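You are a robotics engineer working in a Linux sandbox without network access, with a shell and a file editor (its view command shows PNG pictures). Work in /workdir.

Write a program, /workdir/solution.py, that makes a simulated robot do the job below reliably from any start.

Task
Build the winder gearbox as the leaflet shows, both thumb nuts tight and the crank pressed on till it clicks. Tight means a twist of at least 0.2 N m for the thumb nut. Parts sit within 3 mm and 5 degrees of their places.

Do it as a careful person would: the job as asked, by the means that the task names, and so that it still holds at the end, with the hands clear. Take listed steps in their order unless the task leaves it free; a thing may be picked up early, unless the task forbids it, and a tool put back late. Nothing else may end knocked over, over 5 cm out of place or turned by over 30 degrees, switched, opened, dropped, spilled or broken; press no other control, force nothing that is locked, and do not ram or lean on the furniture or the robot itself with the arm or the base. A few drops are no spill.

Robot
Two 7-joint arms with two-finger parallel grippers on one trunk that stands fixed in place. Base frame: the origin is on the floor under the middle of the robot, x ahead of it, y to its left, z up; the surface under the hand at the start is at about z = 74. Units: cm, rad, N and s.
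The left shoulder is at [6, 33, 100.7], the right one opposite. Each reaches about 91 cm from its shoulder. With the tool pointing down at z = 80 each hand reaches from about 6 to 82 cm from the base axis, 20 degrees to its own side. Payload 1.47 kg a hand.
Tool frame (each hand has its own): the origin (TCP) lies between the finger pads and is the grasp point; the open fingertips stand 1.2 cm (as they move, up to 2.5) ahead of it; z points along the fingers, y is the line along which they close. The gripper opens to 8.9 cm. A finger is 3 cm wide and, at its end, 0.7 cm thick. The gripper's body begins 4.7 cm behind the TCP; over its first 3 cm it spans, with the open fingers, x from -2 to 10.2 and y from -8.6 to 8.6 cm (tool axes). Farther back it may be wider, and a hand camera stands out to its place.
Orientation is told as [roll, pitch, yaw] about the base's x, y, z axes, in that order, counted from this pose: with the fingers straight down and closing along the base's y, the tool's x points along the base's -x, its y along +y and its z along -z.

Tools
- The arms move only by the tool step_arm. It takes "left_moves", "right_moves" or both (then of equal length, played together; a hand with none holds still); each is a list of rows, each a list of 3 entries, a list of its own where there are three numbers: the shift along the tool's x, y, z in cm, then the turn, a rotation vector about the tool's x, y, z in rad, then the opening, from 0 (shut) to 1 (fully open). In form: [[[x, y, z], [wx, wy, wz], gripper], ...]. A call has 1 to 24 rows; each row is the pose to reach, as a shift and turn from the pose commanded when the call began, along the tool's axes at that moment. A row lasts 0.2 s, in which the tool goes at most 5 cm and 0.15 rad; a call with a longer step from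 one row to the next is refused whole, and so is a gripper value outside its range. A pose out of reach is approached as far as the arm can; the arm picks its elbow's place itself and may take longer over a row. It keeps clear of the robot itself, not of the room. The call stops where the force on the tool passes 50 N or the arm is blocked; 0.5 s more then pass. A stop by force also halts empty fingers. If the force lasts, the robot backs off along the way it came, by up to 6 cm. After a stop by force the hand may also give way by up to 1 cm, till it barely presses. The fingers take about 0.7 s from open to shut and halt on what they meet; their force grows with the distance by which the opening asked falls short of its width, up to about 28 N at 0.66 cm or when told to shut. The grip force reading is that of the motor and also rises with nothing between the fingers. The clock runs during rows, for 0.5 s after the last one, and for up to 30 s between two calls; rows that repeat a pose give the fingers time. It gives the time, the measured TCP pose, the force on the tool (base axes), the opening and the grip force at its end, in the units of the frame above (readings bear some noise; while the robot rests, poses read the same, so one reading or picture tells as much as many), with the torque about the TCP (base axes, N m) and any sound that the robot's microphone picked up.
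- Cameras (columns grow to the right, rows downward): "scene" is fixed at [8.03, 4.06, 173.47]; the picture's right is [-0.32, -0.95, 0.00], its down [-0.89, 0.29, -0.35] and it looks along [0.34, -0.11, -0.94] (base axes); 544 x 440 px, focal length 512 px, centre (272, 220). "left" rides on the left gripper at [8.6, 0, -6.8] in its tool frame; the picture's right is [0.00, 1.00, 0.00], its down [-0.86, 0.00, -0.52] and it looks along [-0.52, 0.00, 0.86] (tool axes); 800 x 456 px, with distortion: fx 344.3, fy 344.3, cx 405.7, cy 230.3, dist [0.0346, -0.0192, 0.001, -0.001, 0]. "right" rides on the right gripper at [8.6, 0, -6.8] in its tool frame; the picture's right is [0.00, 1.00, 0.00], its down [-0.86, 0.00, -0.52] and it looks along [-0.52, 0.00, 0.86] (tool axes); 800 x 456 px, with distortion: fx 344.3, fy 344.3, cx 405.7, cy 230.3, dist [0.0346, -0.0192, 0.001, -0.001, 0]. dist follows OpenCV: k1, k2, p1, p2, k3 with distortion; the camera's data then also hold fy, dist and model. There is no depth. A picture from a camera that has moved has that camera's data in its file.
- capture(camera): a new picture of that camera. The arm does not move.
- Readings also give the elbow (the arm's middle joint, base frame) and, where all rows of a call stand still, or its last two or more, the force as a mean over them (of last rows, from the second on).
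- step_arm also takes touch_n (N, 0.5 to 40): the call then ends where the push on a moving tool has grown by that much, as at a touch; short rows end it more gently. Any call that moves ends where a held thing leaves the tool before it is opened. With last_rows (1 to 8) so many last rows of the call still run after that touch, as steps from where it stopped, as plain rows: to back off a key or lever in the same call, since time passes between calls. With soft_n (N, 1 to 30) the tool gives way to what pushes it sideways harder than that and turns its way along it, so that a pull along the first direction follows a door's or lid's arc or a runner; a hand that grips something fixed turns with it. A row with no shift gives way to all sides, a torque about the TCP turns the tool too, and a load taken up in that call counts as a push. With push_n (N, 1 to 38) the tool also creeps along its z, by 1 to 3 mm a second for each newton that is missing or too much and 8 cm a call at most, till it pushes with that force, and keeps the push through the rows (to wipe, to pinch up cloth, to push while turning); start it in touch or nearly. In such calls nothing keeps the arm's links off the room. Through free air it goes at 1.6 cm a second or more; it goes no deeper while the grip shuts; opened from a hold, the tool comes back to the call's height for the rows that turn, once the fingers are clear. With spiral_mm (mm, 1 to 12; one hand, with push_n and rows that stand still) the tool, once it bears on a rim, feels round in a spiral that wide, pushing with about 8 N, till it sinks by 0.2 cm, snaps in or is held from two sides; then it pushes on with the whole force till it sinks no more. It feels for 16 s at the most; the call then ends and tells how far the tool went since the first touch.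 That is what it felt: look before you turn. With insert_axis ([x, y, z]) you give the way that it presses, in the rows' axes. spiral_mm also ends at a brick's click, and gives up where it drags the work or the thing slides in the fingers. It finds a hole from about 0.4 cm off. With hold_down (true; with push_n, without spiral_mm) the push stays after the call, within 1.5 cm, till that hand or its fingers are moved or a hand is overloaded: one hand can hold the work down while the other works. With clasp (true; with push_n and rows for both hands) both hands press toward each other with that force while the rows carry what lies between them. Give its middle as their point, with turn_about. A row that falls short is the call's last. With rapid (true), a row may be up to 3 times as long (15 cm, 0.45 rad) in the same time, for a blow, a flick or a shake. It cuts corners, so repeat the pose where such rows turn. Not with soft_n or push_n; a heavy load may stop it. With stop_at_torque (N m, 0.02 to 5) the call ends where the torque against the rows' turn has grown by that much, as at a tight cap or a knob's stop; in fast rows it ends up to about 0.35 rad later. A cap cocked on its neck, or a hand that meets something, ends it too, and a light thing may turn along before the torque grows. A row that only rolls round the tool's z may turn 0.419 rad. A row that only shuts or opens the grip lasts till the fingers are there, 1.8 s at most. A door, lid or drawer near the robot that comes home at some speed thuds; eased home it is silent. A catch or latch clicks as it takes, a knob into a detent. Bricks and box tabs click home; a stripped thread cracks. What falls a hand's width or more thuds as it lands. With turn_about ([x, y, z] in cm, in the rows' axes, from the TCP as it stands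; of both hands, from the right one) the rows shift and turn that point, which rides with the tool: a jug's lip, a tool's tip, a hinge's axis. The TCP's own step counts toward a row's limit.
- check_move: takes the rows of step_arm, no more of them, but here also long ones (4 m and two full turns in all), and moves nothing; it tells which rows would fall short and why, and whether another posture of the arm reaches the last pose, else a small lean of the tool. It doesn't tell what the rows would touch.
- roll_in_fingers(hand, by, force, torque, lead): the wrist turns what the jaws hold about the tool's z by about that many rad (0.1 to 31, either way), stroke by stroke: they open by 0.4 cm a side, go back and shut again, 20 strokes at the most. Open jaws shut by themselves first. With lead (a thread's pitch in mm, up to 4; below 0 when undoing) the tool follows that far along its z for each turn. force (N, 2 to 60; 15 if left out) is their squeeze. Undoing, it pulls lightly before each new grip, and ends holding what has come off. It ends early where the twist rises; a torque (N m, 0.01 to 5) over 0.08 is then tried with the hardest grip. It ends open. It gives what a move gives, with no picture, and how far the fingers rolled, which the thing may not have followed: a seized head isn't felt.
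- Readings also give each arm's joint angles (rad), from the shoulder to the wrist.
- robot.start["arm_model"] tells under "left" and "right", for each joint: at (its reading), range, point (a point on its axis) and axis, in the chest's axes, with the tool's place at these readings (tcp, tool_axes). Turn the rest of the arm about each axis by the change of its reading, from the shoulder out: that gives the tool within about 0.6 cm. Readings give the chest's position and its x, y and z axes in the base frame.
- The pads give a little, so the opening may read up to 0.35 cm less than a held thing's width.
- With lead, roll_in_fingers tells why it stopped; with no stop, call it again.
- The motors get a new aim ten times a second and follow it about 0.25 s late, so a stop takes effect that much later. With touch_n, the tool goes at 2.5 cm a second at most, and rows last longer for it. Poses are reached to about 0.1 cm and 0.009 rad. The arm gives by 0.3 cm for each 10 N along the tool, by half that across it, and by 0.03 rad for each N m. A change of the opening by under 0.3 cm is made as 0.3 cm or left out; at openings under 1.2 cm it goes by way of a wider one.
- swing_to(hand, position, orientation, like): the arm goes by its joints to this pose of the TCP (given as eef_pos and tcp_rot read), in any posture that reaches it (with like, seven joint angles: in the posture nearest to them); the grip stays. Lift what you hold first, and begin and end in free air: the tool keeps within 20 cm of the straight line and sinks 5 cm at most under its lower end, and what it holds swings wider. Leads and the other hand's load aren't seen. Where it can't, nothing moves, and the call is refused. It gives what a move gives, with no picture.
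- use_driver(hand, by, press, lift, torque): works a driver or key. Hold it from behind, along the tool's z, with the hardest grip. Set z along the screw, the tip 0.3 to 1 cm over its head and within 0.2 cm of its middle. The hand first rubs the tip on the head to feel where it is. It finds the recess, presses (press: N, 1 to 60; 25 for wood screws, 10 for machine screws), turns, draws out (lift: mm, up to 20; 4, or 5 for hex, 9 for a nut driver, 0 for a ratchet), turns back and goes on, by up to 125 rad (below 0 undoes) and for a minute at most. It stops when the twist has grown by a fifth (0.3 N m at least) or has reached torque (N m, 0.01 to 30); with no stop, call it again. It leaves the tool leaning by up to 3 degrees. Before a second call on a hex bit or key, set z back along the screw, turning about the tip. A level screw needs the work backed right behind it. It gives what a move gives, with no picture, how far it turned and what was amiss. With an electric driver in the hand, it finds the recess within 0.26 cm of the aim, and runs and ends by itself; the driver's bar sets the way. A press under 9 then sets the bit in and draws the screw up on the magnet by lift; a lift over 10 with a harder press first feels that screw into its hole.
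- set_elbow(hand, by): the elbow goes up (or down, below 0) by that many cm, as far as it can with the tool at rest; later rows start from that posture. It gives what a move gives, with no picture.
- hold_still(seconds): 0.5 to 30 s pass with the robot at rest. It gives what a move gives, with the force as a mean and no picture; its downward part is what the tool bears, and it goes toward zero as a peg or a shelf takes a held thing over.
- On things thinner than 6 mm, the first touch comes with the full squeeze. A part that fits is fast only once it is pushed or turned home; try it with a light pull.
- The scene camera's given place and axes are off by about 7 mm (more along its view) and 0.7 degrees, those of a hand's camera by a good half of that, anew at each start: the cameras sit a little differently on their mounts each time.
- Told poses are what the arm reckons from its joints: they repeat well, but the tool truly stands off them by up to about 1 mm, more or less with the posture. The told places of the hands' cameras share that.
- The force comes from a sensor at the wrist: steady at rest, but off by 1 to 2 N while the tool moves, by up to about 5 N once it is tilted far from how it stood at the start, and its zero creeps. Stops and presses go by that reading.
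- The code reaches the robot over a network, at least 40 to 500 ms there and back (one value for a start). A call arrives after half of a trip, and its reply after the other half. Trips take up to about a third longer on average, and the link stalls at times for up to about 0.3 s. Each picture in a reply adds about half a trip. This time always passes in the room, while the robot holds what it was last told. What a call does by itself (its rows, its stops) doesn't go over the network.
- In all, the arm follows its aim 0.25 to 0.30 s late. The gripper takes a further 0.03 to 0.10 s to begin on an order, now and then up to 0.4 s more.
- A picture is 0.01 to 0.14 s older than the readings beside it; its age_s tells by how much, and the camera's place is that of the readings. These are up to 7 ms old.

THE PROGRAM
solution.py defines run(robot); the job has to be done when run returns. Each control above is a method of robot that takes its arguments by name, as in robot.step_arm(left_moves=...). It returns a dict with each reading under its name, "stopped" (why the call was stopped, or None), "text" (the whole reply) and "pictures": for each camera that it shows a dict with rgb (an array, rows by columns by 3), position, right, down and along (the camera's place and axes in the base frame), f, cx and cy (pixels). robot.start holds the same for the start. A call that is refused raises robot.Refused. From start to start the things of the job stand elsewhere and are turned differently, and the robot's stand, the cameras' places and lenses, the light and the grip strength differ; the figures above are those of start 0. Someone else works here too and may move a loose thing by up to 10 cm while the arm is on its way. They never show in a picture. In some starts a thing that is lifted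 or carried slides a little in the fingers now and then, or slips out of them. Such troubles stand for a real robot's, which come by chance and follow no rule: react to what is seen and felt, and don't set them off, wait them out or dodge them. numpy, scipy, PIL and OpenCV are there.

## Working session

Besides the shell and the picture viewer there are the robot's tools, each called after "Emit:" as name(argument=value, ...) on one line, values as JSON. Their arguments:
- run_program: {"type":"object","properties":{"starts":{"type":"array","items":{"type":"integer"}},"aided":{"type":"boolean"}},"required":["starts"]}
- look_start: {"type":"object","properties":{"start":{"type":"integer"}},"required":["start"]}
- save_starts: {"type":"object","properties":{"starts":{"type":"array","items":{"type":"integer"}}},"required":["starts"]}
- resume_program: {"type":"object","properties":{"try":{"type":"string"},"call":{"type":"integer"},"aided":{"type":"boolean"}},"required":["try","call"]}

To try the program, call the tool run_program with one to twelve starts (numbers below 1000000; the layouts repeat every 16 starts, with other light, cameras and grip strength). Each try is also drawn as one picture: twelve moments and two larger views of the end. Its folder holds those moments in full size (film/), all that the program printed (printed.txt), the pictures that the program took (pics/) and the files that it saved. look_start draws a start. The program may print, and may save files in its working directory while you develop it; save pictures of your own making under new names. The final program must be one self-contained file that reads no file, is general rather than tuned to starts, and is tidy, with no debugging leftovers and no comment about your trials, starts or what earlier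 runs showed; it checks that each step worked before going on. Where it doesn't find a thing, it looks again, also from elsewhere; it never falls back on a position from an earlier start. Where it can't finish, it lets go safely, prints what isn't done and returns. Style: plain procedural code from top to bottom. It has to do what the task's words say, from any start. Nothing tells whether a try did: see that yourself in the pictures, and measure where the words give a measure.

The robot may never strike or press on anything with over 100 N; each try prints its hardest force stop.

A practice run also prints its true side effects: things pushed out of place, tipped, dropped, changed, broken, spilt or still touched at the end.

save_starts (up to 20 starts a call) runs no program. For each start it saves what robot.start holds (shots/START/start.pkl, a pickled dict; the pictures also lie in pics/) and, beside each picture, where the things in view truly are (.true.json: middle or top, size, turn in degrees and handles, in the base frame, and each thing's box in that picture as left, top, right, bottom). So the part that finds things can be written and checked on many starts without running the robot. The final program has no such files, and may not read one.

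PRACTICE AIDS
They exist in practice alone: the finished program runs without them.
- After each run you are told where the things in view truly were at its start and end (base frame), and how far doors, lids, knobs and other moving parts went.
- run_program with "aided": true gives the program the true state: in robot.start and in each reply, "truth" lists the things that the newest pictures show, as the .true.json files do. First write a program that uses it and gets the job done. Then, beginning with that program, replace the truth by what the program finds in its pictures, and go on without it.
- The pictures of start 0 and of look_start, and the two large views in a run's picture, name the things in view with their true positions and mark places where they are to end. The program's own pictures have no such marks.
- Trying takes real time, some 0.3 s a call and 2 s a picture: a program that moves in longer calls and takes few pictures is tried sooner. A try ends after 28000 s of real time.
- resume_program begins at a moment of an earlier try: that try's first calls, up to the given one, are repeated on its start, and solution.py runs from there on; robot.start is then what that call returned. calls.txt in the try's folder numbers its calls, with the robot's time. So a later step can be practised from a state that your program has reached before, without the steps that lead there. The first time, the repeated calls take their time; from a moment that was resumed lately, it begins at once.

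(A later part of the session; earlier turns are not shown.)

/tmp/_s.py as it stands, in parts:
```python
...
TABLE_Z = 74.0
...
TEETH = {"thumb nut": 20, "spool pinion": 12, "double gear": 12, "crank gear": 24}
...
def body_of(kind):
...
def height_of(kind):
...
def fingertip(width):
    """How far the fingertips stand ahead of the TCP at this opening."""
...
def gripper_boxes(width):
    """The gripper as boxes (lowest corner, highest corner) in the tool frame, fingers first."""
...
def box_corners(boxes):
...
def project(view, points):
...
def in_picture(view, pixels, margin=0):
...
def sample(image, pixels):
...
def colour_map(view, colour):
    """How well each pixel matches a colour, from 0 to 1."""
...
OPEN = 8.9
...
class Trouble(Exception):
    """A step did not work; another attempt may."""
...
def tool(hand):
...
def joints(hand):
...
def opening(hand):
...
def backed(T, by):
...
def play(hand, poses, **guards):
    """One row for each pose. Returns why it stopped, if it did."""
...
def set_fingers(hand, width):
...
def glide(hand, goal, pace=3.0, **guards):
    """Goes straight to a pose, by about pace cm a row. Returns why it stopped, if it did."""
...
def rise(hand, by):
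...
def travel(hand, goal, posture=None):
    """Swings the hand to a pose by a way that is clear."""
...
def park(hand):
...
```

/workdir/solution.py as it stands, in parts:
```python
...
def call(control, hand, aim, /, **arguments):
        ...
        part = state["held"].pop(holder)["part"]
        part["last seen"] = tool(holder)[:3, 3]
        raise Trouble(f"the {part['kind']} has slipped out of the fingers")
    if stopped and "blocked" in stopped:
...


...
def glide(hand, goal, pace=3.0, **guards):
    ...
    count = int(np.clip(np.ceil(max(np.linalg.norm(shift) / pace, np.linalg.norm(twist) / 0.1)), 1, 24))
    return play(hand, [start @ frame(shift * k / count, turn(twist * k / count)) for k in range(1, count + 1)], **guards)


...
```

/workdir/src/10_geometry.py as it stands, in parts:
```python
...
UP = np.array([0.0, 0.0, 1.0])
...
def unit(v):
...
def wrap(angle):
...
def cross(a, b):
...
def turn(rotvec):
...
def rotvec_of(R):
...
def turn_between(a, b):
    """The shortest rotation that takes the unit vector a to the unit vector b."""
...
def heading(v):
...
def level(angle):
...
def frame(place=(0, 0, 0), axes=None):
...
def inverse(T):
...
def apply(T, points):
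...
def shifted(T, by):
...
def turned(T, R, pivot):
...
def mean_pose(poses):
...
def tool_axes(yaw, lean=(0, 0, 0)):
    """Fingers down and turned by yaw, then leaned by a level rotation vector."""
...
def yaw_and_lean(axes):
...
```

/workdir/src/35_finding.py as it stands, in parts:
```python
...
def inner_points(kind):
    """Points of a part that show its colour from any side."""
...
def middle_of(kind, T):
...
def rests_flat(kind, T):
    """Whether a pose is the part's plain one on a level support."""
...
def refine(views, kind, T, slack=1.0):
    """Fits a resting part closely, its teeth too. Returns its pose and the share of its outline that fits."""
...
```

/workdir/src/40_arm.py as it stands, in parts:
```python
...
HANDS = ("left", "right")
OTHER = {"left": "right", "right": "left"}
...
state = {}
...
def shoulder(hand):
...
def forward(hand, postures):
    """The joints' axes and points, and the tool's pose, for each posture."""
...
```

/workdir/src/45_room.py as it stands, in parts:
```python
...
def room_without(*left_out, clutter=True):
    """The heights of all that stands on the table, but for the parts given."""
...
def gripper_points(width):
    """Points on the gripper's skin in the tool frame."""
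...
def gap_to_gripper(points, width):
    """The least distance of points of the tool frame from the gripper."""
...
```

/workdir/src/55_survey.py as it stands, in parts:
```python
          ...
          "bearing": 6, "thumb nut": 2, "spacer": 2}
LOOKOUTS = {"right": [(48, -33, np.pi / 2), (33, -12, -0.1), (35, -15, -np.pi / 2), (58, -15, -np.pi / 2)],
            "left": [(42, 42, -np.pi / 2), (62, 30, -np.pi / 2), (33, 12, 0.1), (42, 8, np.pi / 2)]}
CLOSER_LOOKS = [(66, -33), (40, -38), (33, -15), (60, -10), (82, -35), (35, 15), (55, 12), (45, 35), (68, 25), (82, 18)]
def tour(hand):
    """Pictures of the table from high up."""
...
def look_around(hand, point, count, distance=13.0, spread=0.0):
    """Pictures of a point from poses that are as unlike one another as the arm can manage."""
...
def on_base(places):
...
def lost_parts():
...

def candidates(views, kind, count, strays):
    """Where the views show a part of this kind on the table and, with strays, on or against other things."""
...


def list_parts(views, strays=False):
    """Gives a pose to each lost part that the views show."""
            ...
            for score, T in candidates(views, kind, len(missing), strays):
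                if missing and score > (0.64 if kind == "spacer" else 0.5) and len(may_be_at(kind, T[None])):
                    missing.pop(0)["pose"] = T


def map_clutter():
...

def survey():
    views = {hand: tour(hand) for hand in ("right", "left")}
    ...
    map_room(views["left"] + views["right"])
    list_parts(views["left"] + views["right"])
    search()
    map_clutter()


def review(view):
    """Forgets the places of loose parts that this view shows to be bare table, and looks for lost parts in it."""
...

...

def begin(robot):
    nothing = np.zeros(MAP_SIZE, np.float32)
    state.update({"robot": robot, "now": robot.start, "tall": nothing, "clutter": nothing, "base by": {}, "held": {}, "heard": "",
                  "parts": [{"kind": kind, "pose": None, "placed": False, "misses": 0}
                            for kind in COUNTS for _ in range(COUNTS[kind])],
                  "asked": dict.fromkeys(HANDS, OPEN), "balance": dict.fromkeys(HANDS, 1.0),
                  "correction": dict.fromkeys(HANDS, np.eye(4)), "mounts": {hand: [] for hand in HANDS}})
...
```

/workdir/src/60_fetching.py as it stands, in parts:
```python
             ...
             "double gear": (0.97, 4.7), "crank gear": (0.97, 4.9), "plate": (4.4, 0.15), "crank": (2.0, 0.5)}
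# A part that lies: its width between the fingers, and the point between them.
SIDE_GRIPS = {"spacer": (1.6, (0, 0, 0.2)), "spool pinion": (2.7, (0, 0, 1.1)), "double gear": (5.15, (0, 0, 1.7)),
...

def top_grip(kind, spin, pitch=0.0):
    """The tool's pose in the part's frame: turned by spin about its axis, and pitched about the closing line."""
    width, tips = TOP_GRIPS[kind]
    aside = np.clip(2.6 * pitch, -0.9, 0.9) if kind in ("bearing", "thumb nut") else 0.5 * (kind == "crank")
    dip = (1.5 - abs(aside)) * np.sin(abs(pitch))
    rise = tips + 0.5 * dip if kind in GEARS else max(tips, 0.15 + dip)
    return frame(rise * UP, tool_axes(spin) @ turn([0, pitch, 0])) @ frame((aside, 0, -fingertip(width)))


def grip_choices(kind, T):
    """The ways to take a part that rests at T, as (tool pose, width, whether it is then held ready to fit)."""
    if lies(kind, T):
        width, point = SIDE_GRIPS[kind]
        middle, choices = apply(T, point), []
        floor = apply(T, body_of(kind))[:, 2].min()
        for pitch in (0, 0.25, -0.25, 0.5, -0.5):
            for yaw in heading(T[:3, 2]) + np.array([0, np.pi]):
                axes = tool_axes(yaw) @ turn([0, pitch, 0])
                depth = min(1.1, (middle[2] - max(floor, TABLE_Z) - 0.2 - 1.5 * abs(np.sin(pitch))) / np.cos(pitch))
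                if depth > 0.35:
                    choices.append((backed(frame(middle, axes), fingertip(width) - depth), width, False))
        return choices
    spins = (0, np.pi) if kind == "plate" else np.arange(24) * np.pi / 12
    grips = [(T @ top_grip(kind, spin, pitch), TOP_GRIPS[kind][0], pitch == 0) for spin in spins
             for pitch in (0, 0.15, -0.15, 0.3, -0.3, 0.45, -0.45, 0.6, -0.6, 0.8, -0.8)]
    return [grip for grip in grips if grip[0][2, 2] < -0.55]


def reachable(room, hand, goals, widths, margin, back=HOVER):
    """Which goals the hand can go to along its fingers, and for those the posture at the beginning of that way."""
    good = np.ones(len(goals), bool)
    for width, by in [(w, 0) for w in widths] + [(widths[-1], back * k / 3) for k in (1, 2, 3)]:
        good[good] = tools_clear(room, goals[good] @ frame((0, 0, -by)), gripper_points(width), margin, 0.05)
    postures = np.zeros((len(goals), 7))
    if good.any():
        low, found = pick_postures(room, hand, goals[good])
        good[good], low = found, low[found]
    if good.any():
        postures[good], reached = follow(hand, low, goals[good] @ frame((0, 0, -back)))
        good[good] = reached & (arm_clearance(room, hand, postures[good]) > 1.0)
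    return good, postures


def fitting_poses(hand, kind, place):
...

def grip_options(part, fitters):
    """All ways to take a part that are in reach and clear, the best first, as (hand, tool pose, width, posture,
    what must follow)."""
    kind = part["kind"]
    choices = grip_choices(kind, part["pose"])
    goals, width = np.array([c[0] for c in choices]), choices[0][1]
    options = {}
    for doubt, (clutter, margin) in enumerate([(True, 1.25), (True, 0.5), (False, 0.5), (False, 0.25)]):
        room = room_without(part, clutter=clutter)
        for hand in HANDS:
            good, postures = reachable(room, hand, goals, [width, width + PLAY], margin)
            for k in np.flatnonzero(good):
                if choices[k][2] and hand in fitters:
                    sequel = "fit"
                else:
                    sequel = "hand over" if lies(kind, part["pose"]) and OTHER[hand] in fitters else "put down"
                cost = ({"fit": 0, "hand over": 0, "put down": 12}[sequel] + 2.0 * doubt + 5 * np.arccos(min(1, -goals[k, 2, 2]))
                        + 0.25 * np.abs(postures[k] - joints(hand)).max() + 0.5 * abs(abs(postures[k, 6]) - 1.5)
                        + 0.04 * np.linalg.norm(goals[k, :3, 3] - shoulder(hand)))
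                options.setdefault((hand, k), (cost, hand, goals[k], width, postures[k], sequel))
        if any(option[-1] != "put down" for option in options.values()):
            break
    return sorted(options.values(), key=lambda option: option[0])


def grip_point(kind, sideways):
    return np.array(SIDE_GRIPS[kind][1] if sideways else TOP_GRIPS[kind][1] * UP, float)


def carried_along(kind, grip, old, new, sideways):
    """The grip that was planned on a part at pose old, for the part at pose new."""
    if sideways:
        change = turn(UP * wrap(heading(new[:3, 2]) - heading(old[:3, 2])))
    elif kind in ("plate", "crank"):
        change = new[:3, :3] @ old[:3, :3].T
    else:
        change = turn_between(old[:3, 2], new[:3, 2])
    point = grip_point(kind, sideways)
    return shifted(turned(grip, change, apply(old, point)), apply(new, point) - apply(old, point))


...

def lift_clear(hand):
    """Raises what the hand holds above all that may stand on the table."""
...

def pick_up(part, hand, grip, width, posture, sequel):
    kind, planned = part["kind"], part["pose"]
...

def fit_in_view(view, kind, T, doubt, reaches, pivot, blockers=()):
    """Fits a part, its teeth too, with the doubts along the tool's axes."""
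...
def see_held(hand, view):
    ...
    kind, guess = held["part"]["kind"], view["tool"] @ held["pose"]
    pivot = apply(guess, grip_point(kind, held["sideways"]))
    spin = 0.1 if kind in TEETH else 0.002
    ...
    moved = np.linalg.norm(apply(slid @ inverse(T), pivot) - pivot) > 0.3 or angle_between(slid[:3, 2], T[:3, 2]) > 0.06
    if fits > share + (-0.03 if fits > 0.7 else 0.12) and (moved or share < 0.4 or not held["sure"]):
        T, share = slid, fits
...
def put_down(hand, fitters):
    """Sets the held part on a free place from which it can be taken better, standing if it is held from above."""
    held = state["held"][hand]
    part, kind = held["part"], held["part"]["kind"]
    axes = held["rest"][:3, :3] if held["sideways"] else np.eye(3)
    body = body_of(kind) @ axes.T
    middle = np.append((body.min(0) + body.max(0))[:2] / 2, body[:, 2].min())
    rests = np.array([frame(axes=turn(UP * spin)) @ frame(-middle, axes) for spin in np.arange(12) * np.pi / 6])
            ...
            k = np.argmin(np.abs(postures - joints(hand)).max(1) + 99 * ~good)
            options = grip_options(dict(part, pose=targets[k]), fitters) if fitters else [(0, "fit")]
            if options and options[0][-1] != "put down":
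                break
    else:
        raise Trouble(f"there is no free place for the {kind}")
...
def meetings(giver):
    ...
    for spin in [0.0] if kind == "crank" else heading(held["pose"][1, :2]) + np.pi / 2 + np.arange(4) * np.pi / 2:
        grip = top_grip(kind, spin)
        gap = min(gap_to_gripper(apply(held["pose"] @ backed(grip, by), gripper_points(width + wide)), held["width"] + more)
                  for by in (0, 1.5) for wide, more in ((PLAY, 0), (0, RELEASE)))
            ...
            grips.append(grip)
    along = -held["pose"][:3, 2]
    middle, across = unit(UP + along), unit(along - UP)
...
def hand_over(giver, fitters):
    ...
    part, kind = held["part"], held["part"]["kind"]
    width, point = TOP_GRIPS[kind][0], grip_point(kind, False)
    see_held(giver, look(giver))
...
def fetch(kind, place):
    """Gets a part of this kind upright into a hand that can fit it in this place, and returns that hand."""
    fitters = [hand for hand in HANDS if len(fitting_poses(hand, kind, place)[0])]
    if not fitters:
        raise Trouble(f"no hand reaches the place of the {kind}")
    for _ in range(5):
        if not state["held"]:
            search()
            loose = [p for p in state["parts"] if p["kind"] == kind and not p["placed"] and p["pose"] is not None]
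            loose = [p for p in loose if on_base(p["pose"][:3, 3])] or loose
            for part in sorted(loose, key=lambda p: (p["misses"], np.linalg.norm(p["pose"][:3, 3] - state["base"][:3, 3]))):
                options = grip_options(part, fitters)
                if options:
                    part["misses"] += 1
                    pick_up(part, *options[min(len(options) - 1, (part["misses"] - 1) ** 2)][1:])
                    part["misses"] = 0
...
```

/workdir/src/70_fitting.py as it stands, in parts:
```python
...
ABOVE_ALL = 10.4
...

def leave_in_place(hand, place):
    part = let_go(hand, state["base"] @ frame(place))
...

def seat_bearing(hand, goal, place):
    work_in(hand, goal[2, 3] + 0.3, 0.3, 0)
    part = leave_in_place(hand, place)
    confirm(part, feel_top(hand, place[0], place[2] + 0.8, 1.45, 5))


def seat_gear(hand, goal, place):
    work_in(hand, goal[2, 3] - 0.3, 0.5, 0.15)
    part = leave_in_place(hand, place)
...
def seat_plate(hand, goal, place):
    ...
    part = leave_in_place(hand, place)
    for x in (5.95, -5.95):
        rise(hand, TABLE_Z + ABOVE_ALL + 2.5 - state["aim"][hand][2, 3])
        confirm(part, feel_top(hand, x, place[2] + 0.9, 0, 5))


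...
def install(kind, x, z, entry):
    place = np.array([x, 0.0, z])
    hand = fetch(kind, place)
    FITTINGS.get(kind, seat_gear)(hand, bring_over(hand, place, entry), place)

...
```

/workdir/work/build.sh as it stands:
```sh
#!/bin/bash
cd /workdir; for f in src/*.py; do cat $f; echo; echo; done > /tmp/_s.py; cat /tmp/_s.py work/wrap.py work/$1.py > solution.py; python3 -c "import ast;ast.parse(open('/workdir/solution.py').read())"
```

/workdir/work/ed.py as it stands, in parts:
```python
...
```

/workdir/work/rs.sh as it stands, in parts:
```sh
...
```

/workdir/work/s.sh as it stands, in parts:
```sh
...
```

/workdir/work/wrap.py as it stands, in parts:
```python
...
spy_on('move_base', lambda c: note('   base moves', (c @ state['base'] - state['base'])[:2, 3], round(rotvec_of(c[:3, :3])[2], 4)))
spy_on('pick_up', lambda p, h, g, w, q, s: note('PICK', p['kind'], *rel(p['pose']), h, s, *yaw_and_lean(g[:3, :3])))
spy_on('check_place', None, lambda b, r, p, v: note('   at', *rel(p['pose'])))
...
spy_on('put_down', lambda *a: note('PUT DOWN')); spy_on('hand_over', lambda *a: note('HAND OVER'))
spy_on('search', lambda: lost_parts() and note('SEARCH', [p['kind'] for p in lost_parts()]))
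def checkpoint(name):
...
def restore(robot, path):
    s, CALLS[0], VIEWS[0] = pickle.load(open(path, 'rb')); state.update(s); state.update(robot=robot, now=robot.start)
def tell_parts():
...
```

```bash
cd /workdir; python3 - <<'E'
exec(open('/workdir/work/ed.py').read())
# ---- survey
sub('55_survey.py','''LOOKOUTS = {''','''LEAST_SCORES = {"bearing": 0.48, "thumb nut": 0.62, "spacer": 0.65}
LOOKOUTS = {''')
sub('55_survey.py','score > (0.64 if kind == "spacer" else 0.5) and','score > LEAST_SCORES.get(kind, 0.55) and')
sub('55_survey.py','''def candidates(''','''def loose_parts(kind):
    return [p for p in state["parts"] if p["kind"] == kind and p["pose"] is not None and not p["placed"]]


def candidates(''')
sub('55_survey.py','''    list_parts(views["left"] + views["right"])
    search()
    map_clutter()
''','''    list_parts(views["left"] + views["right"])
    list_parts(views["left"] + views["right"], strays=True)
    look_closer(lost_parts)
    map_clutter()
''')
sub('55_survey.py','''def survey():''','''def look_closer(wanting):
    for x, y in CLOSER_LOOKS:
        if wanting():
            list_parts(look_around("left" if y > 0 else "right", np.array([x, y, TABLE_Z]), 3, 20.0), strays=True)


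def survey():''')
between('55_survey.py','def review(','def begin(','''def lose(part, place):
    part.update({"pose": None, "last seen": place, "searches": 0})


def deny(part):
    """Gives up a part's supposed pose, and trusts a later sighting of it in the same place less."""
    place = middle_of(part["kind"], part["pose"])
    state["denied"].append((part["kind"], place))
    lose(part, place)


def review(view):
    """Forgets the places of loose parts that this view shows to be bare table."""
    for part in state["parts"]:
        if part["pose"] is not None and not part["placed"]:
            points = apply(part["pose"], inner_points(part["kind"]))
            pixels, depth = project(view, points), (points - view["pose"][:3, 3]) @ view["pose"][:3, 2]
            if depth.min() > 3 and (in_picture(view, pixels) * sample(colour_map(view, "green"), pixels[None])[0]).mean() > 0.6:
                lose(part, points.mean(0))


def search(kind):
    """Looks for lost parts where they were last seen and, if none of this kind is at hand, all over the table."""
    for part in lost_parts():
        if "last seen" in part and (part["searches"] == 0 or part["kind"] == kind):
            point, views = np.append(part["last seen"][:2], TABLE_Z), []
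            hands = sorted(HANDS, key=lambda h: np.linalg.norm(point - shoulder(h)))
            part["searches"] += 1
            for hand, distance in zip(hands + hands[:1], np.roll([19.0, 23.0, 13.0], part["searches"] - 1)):
                if part["pose"] is None:
                    views += look_around(hand, point, 3, distance)
                    list_parts(views, strays=True)
    if not loose_parts(kind):
        views = tour("right") + tour("left")
        for view in views:
            review(view)
        list_parts(views, strays=True)
        look_closer(lambda: not loose_parts(kind))


''')
sub('55_survey.py','''"placed": False, "misses": 0}''','''"placed": False, "tried": []}''')
sub('55_survey.py','''"asked": dict''','''"denied": [], "asked": dict''')
# ---- moves
sub('50_moves.py','''        part["last seen"] = tool(holder)[:3, 3]
''','''        lose(part, tool(holder)[:3, 3])
''')
sub('50_moves.py','''    return play(hand, [start @ frame(shift * k / count, turn(twist * k / count)) for k in range(1, count + 1)], **guards)
''','''    stopped = play(hand, [start @ frame(shift * k / count, turn(twist * k / count)) for k in range(1, count + 1)], **guards)
    if not stopped and np.linalg.norm((tool(hand) - goal)[:2, 3]) > 0.8:
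        raise Trouble(f"the {hand} hand fell short of its goal")
    return stopped
''')
# ---- fetching
between('60_fetching.py','# A part that lies:','def top_grip','''# A part that lies: the point between the fingers, its width there, and whether they close along its axis.
# But for the discs, the first grip of each leaves room for the other hand to take it from above.
SIDE_GRIPS = {"spacer": [((0, 0, 0.2), 1.6, False), ((0, 0, 2.0), 1.6, False), ((0, 0, 3.8), 1.6, False), ((0, 0, 2.0), 4.0, True)],
              "spool pinion": [((0, 0, 1.1), 2.7, False), ((0, 0, 3.9), 1.4, False)],
              "double gear": [((0, 0, 1.7), 5.15, False)], "crank gear": [((0, 0, 2.95), 5.15, False)],
              "crank": [((4.2, 0, 3.9), 1.46, False), ((0, 0, 0.99), 1.98, True), ((4.2, 0, 2.92), 3.36, True),
                        ((0, 0, -0.4), 2.0, False)],
              "bearing": [((0, 0, 0.4), 2.6, False)], "thumb nut": [((0, 0, 0.6), 2.7, False)], "plate": []}
DISCS = ("bearing", "thumb nut")
PLAY, RELEASE, HOVER, MEETING_BACK, CARRY_Z = 1.3, 0.8, 11.0, 10.0, TABLE_Z + 8.5
# What follows a grip, and what that detour costs.
SEQUELS = {"fit": 0, "hand over": 0, "put down": 12}


''')
sub('60_fetching.py','if kind in ("bearing", "thumb nut") else 0.5','if kind in DISCS else 0.5')
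between('60_fetching.py','def grip_choices','def reachable','''def grip_choices(kind, T):
    """The ways to take a part that rests at T: the tool's pose, the part's width and its point between the
    fingers, whether it is then held sideways, and what may follow at best."""
    choices = []
    if T[2, 2] < 0.45:
        floor = max(apply(T, body_of(kind))[:, 2].min(), TABLE_Z)
        for number, (point, width, endwise) in enumerate(SIDE_GRIPS[kind]):
            middle = apply(T, point)
            for pitch, half_turns in itertools.product((0, 0.25, -0.25, 0.5, -0.5), (0, 1)):
                axes = tool_axes(heading(T[:3, 2]) + np.pi * (half_turns + endwise / 2)) @ turn([0, pitch, 0])
                depth = (middle[2] - floor - 0.2 - 1.5 * abs(np.sin(pitch))) / np.cos(pitch)
                choices += [(backed(frame(middle, axes), fingertip(width) - d), width, point, True,
                             "put down" if number or kind in DISCS else "hand over") for d in (min(depth, 1.1), 0.36) if depth > 0.35]
    else:
        width, tips = TOP_GRIPS[kind]
        spots = itertools.product((0, 3.5, -3.5, 7, -7), (0, np.pi)) if kind == "plate" else [(0, k * np.pi / 12) for k in range(24)]
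        for (x, spin), pitch in itertools.product(spots, (0, 0.15, -0.15, 0.3, -0.3, 0.45, -0.45, 0.6, -0.6, 0.8, -0.8)):
            choices.append((T @ frame((x, 0, 0)) @ top_grip(kind, spin, pitch), width, (x, 0, tips), False,
                            "put down" if x or pitch else "fit"))
    return [dict(zip(("tool", "width", "point", "sideways", "sequel"), choice)) for choice in choices if choice[0][2, 2] < -0.55]


''')
between('60_fetching.py','def grip_options','def lift_clear','''def grip_options(part, fitters):
    """The grip choices that are in reach and clear, each with its hand and posture, the best first.
    Grips like those already tried in vain come late."""
    kind, T = part["kind"], part["pose"]
    choices, options = grip_choices(kind, T), {}
    for doubt, (clutter, margin) in enumerate([(True, 1.25), (True, 0.5), (False, 0.5), (False, 0.25)]):
        room = room_without(part, clutter=clutter)
        for hand, width in itertools.product(HANDS, {choice["width"] for choice in choices}):
            numbers = np.array([k for k, choice in enumerate(choices) if choice["width"] == width])
            good, postures = reachable(room, hand, np.array([choices[k]["tool"] for k in numbers]), [width, width + PLAY], margin)
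            for k, posture in zip(numbers[good], postures[good]):
                goal, sequel = choices[k]["tool"], choices[k]["sequel"]
                if (OTHER[hand] if sequel == "hand over" else hand) not in fitters:
                    sequel = "put down"
                point = apply(T, choices[k]["point"])
                detour = SEQUELS[sequel] + sum(14 + 2 * (other == hand) for other, place, closing in part["tried"]
                                               if np.linalg.norm(place - point) < 1 and abs(closing @ goal[:3, 1]) > 0.9)
                tips = goal[:3, 3] + fingertip(width) * goal[:3, 2]
                cost = (detour + 2.0 * doubt + 5 * np.arccos(min(1, -goal[2, 2])) + 3 * (tips - point)[2] * choices[k]["sideways"]
                        + 0.25 * np.abs(posture - joints(hand)).max() + 0.5 * abs(abs(posture[6]) - 1.5)
                        + 0.04 * np.linalg.norm(goal[:3, 3] - shoulder(hand)))
                options.setdefault((hand, k), dict(choices[k], hand=hand, posture=posture, sequel=sequel, cost=cost, detour=detour))
        if any(option["detour"] == 0 for option in options.values()):
            break
    return sorted(options.values(), key=lambda option: option["cost"])


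def carried_along(kind, grip, old, new):
    """The tool's pose for a grip that was planned on a part at pose old, with the part at pose new."""
    if grip["sideways"]:
        change = turn(UP * wrap(heading(new[:3, 2]) - heading(old[:3, 2])))
    elif kind in ("plate", "crank"):
        change = new[:3, :3] @ old[:3, :3].T
    else:
        change = turn_between(old[:3, 2], new[:3, 2])
    was, is_now = apply(old, grip["point"]), apply(new, grip["point"])
    return shifted(turned(grip["tool"], change, was), is_now - was)


def check_place(part, views):
    """Makes sure that a loose part is where it was, and measures its pose anew."""
    kind = part["kind"]
    T, share = refine(views, kind, part["pose"], 0.4)
    found = share > 0.5 and refine(views[-1:], kind, T, 0.05)[1] > 0.45
    if found:
        part["pose"] = T
    else:
        deny(part)
    review(views[-1])
    if not found or part["pose"] is None:
        raise Trouble(f"the {kind} is not where it was")


def grasp(hand, part, T, grip, sure):
    """Shuts the fingers on a part at pose T and notes how it sits in them."""
    kind, width = part["kind"], grip["width"]
    set_fingers(hand, 0)
    found = opening(hand)
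    if not -0.45 < found - width < 0.25:
        set_fingers(hand, min(OPEN, max(found, width) + PLAY))
        raise Trouble(f"the fingers met {found:.1f} cm where the {kind} has {width:.1f}")
    pose = inverse(mean_pose([state["aim"][hand], tool(hand)])) @ T
    point, endwise = apply(pose, grip["point"]), abs(pose[1, 2]) > 0.7
    pose = turned(pose, turn_between(pose[:3, 2], unit(pose[:3, 2] * ([0, 1, 0] if endwise else [1, 0, 1]))), point)
    if kind == "plate":
        pose = turned(pose, turn_between(pose[:3, 0], unit(pose[:3, 0] * [1, 0, 1])), point)
    state["held"][hand] = dict(grip, part=part, pose=shifted(pose, [0, -point[1], 0]), width=found, rest=T, sure=sure, tries=0)
    part.update(pose=None, tried=[])


''')
between('60_fetching.py','def pick_up','def fit_in_view','''def pick_up(part, grip):
    kind, planned, hand = part["kind"], part["pose"], grip["hand"]
    part["tried"].append((hand, apply(planned, grip["point"]), grip["tool"][:3, 1]))
    park(OTHER[hand])
    set_fingers(hand, grip["width"] + PLAY)
    travel(hand, backed(grip["tool"], HOVER), grip["posture"])
    views = [look(hand)]
    check_place(part, views)
    near = min(fingertip(grip["width"]) - apply(inverse(grip["tool"]) @ planned, body_of(kind))[:, 2].min() + 1.5, HOVER - 2)
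    if glide(hand, backed(carried_along(kind, grip, planned, part["pose"]), near)):
        raise Trouble(f"the hand was stopped above the {kind}")
    views.append(look(hand))
    check_place(part, views)
    T = part["pose"]
    goal = carried_along(kind, grip, planned, T)
    glide(hand, backed(goal, near - 1.0))
    if glide(hand, goal, 0.25, touch_n=3.5):
        raise Trouble(f"the fingers met something at the {kind}")
    grasp(hand, part, T, grip, rests_flat(kind, T) and not grip["sideways"])
    lift_clear(hand)


''')
sub('60_fetching.py','pivot = apply(guess, grip_point(kind, held["sideways"]))','pivot = apply(guess, held["point"])')
sub('60_fetching.py','''    if fits > share + (-0.03 if fits > 0.7 else 0.12) and (moved or share < 0.4 or not held["sure"]):''','''    if fits > share + (-0.03 if fits > 0.7 and (moved or not held["sure"]) else 0.12):''')
sub('60_fetching.py','''    body = body_of(kind) @ axes.T
''','''    if held["sideways"] and kind in DISCS:
        axes = turn(0.7 * unit(cross(axes[:, 2], UP))) @ axes
    body = body_of(kind) @ axes.T
''')
sub('60_fetching.py','''standing if it is held from above."""''','''standing if it is held from above.
    A disc that is held on edge is set down aslant, to fall flat."""''')
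sub('60_fetching.py','''            options = grip_options(dict(part, pose=targets[k]), fitters) if fitters else [(0, "fit")]
            if options and options[0][-1] != "put down":
                break
''','''            if not fitters or any(option["detour"] == 0 for option in grip_options(dict(part, pose=targets[k]), fitters)[:1]):
                break
''')
between('60_fetching.py','''        grip = top_grip(kind, spin)
        gap''','    along = -held','''        for grip in [backed(top_grip(kind, spin), by) for by in (0, 0.2, 0.4, 0.6)]:
            if min(gap_to_gripper(apply(held["pose"] @ backed(grip, by), gripper_points(width + wide)), held["width"] + more)
                   for by in (0, 1.5) for wide, more in ((PLAY, 0), (0, RELEASE))) > 0.15:
                grips.append(grip)
                break
''')
between('60_fetching.py','''    width, point = TOP_GRIPS[kind][0], grip_point(kind, False)''',None,'''    width, tips = TOP_GRIPS[kind]
    see_held(giver, look(giver))
    options = meetings(giver)
    if not options:
        raise Trouble(f"the hands cannot meet over the {kind}")
    pose, posture, goal, before = options[0]
    grip = {"tool": goal, "width": width, "point": tips * UP, "sideways": False, "sequel": "fit" if taker in fitters else "put down"}
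    planned = pose @ held["pose"]
    park(taker)
    set_fingers(taker, width + PLAY)
    travel(giver, pose, posture)
    see_held(giver, look(giver))
    T = pose @ held["pose"]
    goal = carried_along(kind, grip, planned, T)
    travel(taker, backed(goal, MEETING_BACK), before)
    glide(taker, backed(goal, height_of(kind) - tips + 1.5))
    fingers = [(pose, box_corners(gripper_boxes(held["width"])[:11]))]
    T, share = fit_in_view(look(taker), kind, T, (0.3, 0.3, 0.1, 0.02, 0.02, 0.1 if kind in TEETH else 0.02), (8, 4, 2, 2),
                           apply(T, grip["point"]), fingers)
    if share < 0.4:
        raise Trouble(f"the {taker} camera does not find the {kind} in the other hand")
    goal = carried_along(kind, grip, planned, T)
    glide(taker, backed(goal, height_of(kind) - tips + 0.6))
    if glide(taker, goal, 0.2, touch_n=3.5) and np.linalg.norm(tool(taker)[:3, 3] - goal[:3, 3]) > 0.3:
        raise Trouble(f"the fingers met something at the {kind}")
    grasp(taker, part, T, grip, False)
    let_go(giver, None, RELEASE)
    glide(giver, backed(state["aim"][giver], 9), 1.0)
    park(giver)


def take_one(kind, fitters):
    """Picks up a loose part of this kind: one that has strayed onto the base, else the handiest."""
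    offers = []
    for part in sorted(loose_parts(kind), key=lambda p: np.linalg.norm(p["pose"][:3, 3] - state["base"][:3, 3])):
        offers += [(grip["detour"] - 30 * on_base(middle_of(kind, part["pose"])), part, grip) for grip in grip_options(part, fitters)[:1]]
        if offers and offers[-1][0] <= 0:
            break
    if not offers:
        for part in loose_parts(kind):
            deny(part)
        raise Trouble(f"no {kind} is to be had")
    pick_up(*min(offers, key=lambda offer: offer[0])[1:])


def fetch(kind, fitters):
    """Gets a part of this kind upright into one of the hands that can fit it, and returns that hand."""
    for _ in range(5):
        if not state["held"]:
            search(kind)
            take_one(kind, fitters)
        (hand, held), = state["held"].items()
        held["tries"] += 1
        if held["sequel"] == "fit" and held["tries"] <= 3:
            return hand
        if held["sequel"] == "hand over" and held["tries"] <= 2:
            hand_over(hand, fitters)
        else:
            put_down(hand, fitters)
    raise Trouble(f"the {kind} could not be got upright into a hand")
''')
# ---- fitting
sub('70_fitting.py','''def leave_in_place''','''def hop_in(hand, z, slack):
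    """Lowers the held part at its aim and then at places round it, lifting it in between, till the TCP gets within
    slack of height z. A shaft that stands loose would follow a part that slides on it."""
    aim = state["aim"][hand]
    for by in [0 * UP] + [radius * level(2 * np.pi * k / count) for radius, count in ((0.16, 6), (0.32, 10)) for k in range(count)]:
        if by.any():
            rise(hand, 0.2)
            glide(hand, shifted(aim, by + UP * (state["aim"][hand] - aim)[2, 3]))
        if lower(hand, z, force=2.5) < slack:
            return
    raise Trouble(f"the {state['held'][hand]['part']['kind']} does not go in")


def leave_in_place''')
sub('70_fitting.py','''    work_in(hand, goal[2, 3] + 0.3, 0.3, 0)
    part = leave_in_place(hand, place)
    confirm(part, feel_top(hand, place[0], place[2] + 0.8, 1.45, 5))
''','''    hop_in(hand, goal[2, 3] + 0.3, 0.35)
    press_bearing(hand, leave_in_place(hand, place), place)
''')
sub('70_fitting.py','''def seat_bearing''','''def press_bearing(hand, part, place):
    part.update(placed=True, pose=state["base"] @ frame(place))
    confirm(part, feel_top(hand, place[0], place[2] + 0.8, 1.45, 5))


def seat_bearing''')
sub('70_fitting.py','work_in(hand, goal[2, 3] - 0.3, 0.5, 0.15)','work_in(hand, goal[2, 3] - 0.3, 0.68, 0.15)')
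sub('70_fitting.py','''    for x in (5.95, -5.95):
        rise(hand, TABLE_Z + ABOVE_ALL + 2.5 - state["aim"][hand][2, 3])
        confirm(part, feel_top(hand, x, place[2] + 0.9, 0, 5))
''','''    confirm(part, feel_top(hand, 0.0, place[2] + 0.9, 2.6, 5))
''')
sub('70_fitting.py','''    hand = fetch(kind, place)
''','''    fitters = [hand for hand in HANDS if len(fitting_poses(hand, kind, place)[0])]
    if not fitters:
        raise Trouble(f"no hand reaches the place of the {kind}")
    if kind == "bearing" and not state["held"]:
        search(kind)
        for part in loose_parts(kind):
            if np.linalg.norm(apply(inverse(state["base"]), part["pose"][:3, 3]) - place) < 0.6:
                goals, postures = fitting_poses(fitters[0], kind, place)
                park(OTHER[fitters[0]])
                travel(fitters[0], backed(goals[0], 9.0), postures[0])
                return press_bearing(fitters[0], part, place)
    hand = fetch(kind, fitters)
''')
s=open('work/wrap.py').read()
s=s.replace("""lambda p, h, g, w, q, s: note('PICK', p['kind'], *rel(p['pose']), h, s, *yaw_and_lean(g[:3, :3])))""","""lambda p, g: note('PICK', p['kind'], *rel(p['pose']), g['hand'], g['sequel'], g['point'], round(g['cost'], 1), np.round(yaw_and_lean(g['tool'][:3, :3])[0], 2), yaw_and_lean(g['tool'][:3, :3])[1]))""")
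s=s.replace("spy_on('search', lambda: lost_parts()","spy_on('candidates', None, lambda b, r, v, k, c, s: note('   candidates', k, [x.get('id') for x in v], [(round(float(a), 2), *middle_of(k, T).round(1).tolist(), round(float(T[2, 2]), 2)) for a, T in r[:max(3, c + 1)]]))\nspy_on('search', lambda k: lost_parts()")
s=s.replace("state.update(robot=robot, now=robot.start)","state.update(robot=robot, now=robot.start); state.setdefault('denied', []); [p.setdefault('tried', []) for p in state['parts']]")
open('work/wrap.py','w').write(s)
E
grep -n "grip_point\|lies(\|misses\"\|find_parts" src/*.py; work/rs.sh e9 024_start10 14 15
```

```text
CHECKPOINT 14 call 362
```

```bash
cd /workdir; grep -h -B1 "has slipped" runs/024_*/log.txt | grep "#" | cut -c1-150; cat > work/e11.py <<'E'
RESUME=None; LAST=15
E
tail -n +2 work/e9.py >> work/e11.py; cat >> work/e11.py <<'E'
# development only: lets parts go on the way, to practise finding them again
DROPPED={}; RNG=[]
def chance():
    if not RNG: RNG.append(np.random.default_rng(int(np.abs(state['robot'].start['pictures']['scene']['rgb'].astype(int)).sum())%100000+SALT))
    return RNG[0]
SALT=0; P_DROP=0.75; P_LATE=0.12
def plan_drop():
    k=max(SEEN) if SEEN else -1
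    if k not in DROPPED: u=chance().uniform(); DROPPED[k]='late' if u<P_LATE else 'swing' if u<P_DROP else None
    return k
def let_slip(hand,poses):
    note('DEV DROP',state['held'][hand]['part']['kind'],tool(hand)[:3,3])
    state['asked'][hand]=opening(hand)+1.0; play(hand,poses); set_fingers(hand,0)
    raise Trouble('dev drop did not let go')
_swing,_glide=swing,glide
def swing(hand,goal,posture,halvings=3):
    if len(state['held'])==1 and hand in state['held'] and DROPPED[plan_drop()]=='swing':
        DROPPED[plan_drop()]=None; q=joints(hand); qs=q+np.linspace(chance().uniform(0.05,0.9),1,200)[:,None]*(posture-q); Ts=forward(hand,qs)[2]
        _swing(hand,Ts[0],qs[0]); rows=[Ts[0]]
        for T in Ts:
            if len(rows)<3 and (np.linalg.norm((T-rows[-1])[:3,3])>3 or np.linalg.norm(rotvec_of(T[:3,:3].T@rows[-1][:3,:3]))>0.12): rows.append(T)
        let_slip(hand,rows[1:] or rows)
    return _swing(hand,goal,posture,halvings)
def glide(hand,goal,pace=3.0,**g):
    if hand in state['held'] and len(state['held'])==1 and DROPPED[plan_drop()]=='late' and np.linalg.norm((goal-state['aim'][hand])[:2,3])>5:
        DROPPED[plan_drop()]=None; a=state['aim'][hand]; f=chance().uniform(0.1,0.8); _glide(hand,shifted(a,f*(goal-a)[:3,3]))
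        let_slip(hand,[shifted(a,min(1,f+0.3)*(goal-a)[:3,3])])
    return _glide(hand,goal,pace,**g)
E
work/rs.sh e9 024_start10 14 15
```

```text
  #201 404s step r [67.55, -2.69, 87.08] [-0.004, -0.002, 2.096] F [-0.2, -0.2, 0.3] Mz 0.01 w 0.0  stopped in row 5 (right hand): the held thing left
  #223 434s swin l [56.24, 5.14, 89.61] [0.002, -0.002, -2.503] F [-1.9, 1.3, -1.2] Mz -0.01 w 0.0  stopped (left hand): the held thing left the tool 
  #49 95s step l [37.06, -16.47, 83.24] [0.0, 0.002, -2.618] F [-0.1, 0.5, -0.2] Mz 0.0 w 0.0  stopped in row 4 (left hand): the held thing left the t
  #391 795s step r [41.43, -39.51, 85.3] [0.0, 0.0, 0.482] F [0.2, -0.4, -0.2] Mz -0.02 w 0.0  stopped in row 5 (right hand): the held thing left the 
  #206 394s swin r [56.94, -10.71, 89.03] [0.016, 0.014, 3.117] F [-0.8, 0.2, 0.8] Mz 0.01 w 0.0  stopped (right hand): the held thing left the tool  
CHECKPOINT 14 call 362
```

Emit:
resume_program(try="024_start10", call=362)

```text
start 10: the program ran to its end; ended at 966 s after 78 calls; force stops 0; side effects: none; picture: runs/025_start10/film.png
truly, at the start (base frame, cm): crank gear middle [38.9, -10.6, 77.9], turned 113.0 degrees; double gear middle [72.7, 20.0, 77.0], turned 35.0 degrees; spool pinion middle [64.7, 32.6, 77.0], turned -71.0 degrees; ball bearing middle [74.8, -34.0, 74.4], turned 9.0 degrees; ball bearing middle [38.7, -33.2, 74.4], turned 154.0 degrees; ball bearing middle [68.0, -34.1, 74.4], turned -160.0 degrees; ball bearing middle [61.7, 2.7, 74.4], turned 162.0 degrees; ball bearing middle [58.8, -39.2, 74.4], turned -123.0 degrees; ball bearing middle [57.7, -26.3, 74.4], turned 141.0 degrees; bearing plate middle [38.8, 24.1, 74.4], turned -46.0 degrees; spacer tube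 middle [66.4, 20.8, 76.0], turned 49.0 degrees; spacer tube middle [34.3, 0.3, 76.0], turned 153.0 degrees; thumb nut middle [63.1, -9.8, 74.6], turned 150.0 degrees; thumb nut middle [47.1, -22.9, 74.6], turned 64.0 degrees; crank middle [53.7, 22.6, 75.2], turned -108.0 degrees; gear holder middle [54.5, 18.8, 74.7], turned -87.0 degrees
truly, at the end (base frame, cm): crank gear middle [53.6, -3.5, 79.3], turned -10.0 degrees; double gear middle [53.5, -7.1, 78.3], turned 50.0 degrees; spool pinion middle [53.6, -10.7, 78.3], turned -63.0 degrees; ball bearing middle [53.5, -3.5, 80.8], turned 45.0 degrees; ball bearing middle [53.6, -3.4, 75.9], turned 2.0 degrees; ball bearing middle [53.6, -10.7, 80.8], turned 19.0 degrees; ball bearing middle [53.6, -10.7, 75.9], turned 85.0 degrees; ball bearing middle [53.6, -7.1, 80.8], turned -94.0 degrees; bearing plate middle [53.6, -7.1, 80.4], turned 90.0 degrees; spacer tube middle [53.5, 1.1, 78.0], turned -117.0 degrees; spacer tube middle [53.6, -15.2, 78.0], turned 16.0 degrees; thumb nut middle [53.6, -15.2, 81.5], turned -79.0 degrees; thumb nut middle [53.5, 1.2, 81.5], turned -63.0 degrees; crank middle [53.6, -5.6, 84.3], turned -89.0 degrees; brown mailer right inner wall middle [44.5, 44.8, 74.1], turned to 0.0 degrees (shut 90.0, open 0.0); brown mailer right wall top middle [44.5, 48.0, 74.1], turned to 0.0 degrees (shut 90.0, open 0.0)
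truly, parts that move: brown mailer right front ear turns from 90 (shut) to 0 (open) degrees: -0 at the start, -0 to -0 on the way, -0 at the end; brown mailer right inner wall turns from 90 (shut) to 0 (open) degrees: 0 at the start, 0 to 0 on the way, 0 at the end; brown mailer right wall top turns from 90 (shut) to 0 (open) degrees: 0 at the start, 0 to 0 on the way, 0 at the end
The gearbox is built: both thumb nuts are tight and the crank has clicked.
```

```bash
cd /workdir; work/s.sh 025_start10 "PICK" 0 70 | grep -E "PICK|>>|HAND|PUT"; work/rs.sh e11 none 0 15
```

```text
PICK crank [56.533 23.746 75.224] [-0.95   0.312  0.003] -1.888 left hand over (4.2, 0, 3.9) 5.3 2.82 [0. 0. 0.]
>> Trouble: the fingers met something at the crank.
PICK crank [56.584 23.76  75.411] [-0.949  0.313 -0.022] -1.888 left put down (0, 0, 0.99) 16.1 -1.89 [0. 0. 0.]
PUT DOWN
PICK crank [44.11  -3.171 75.024] [-0.67   0.742 -0.011] -2.406 right hand over (4.2, 0, 3.9) 0.7 2.31 [0. 0. 0.]
HAND OVER
```

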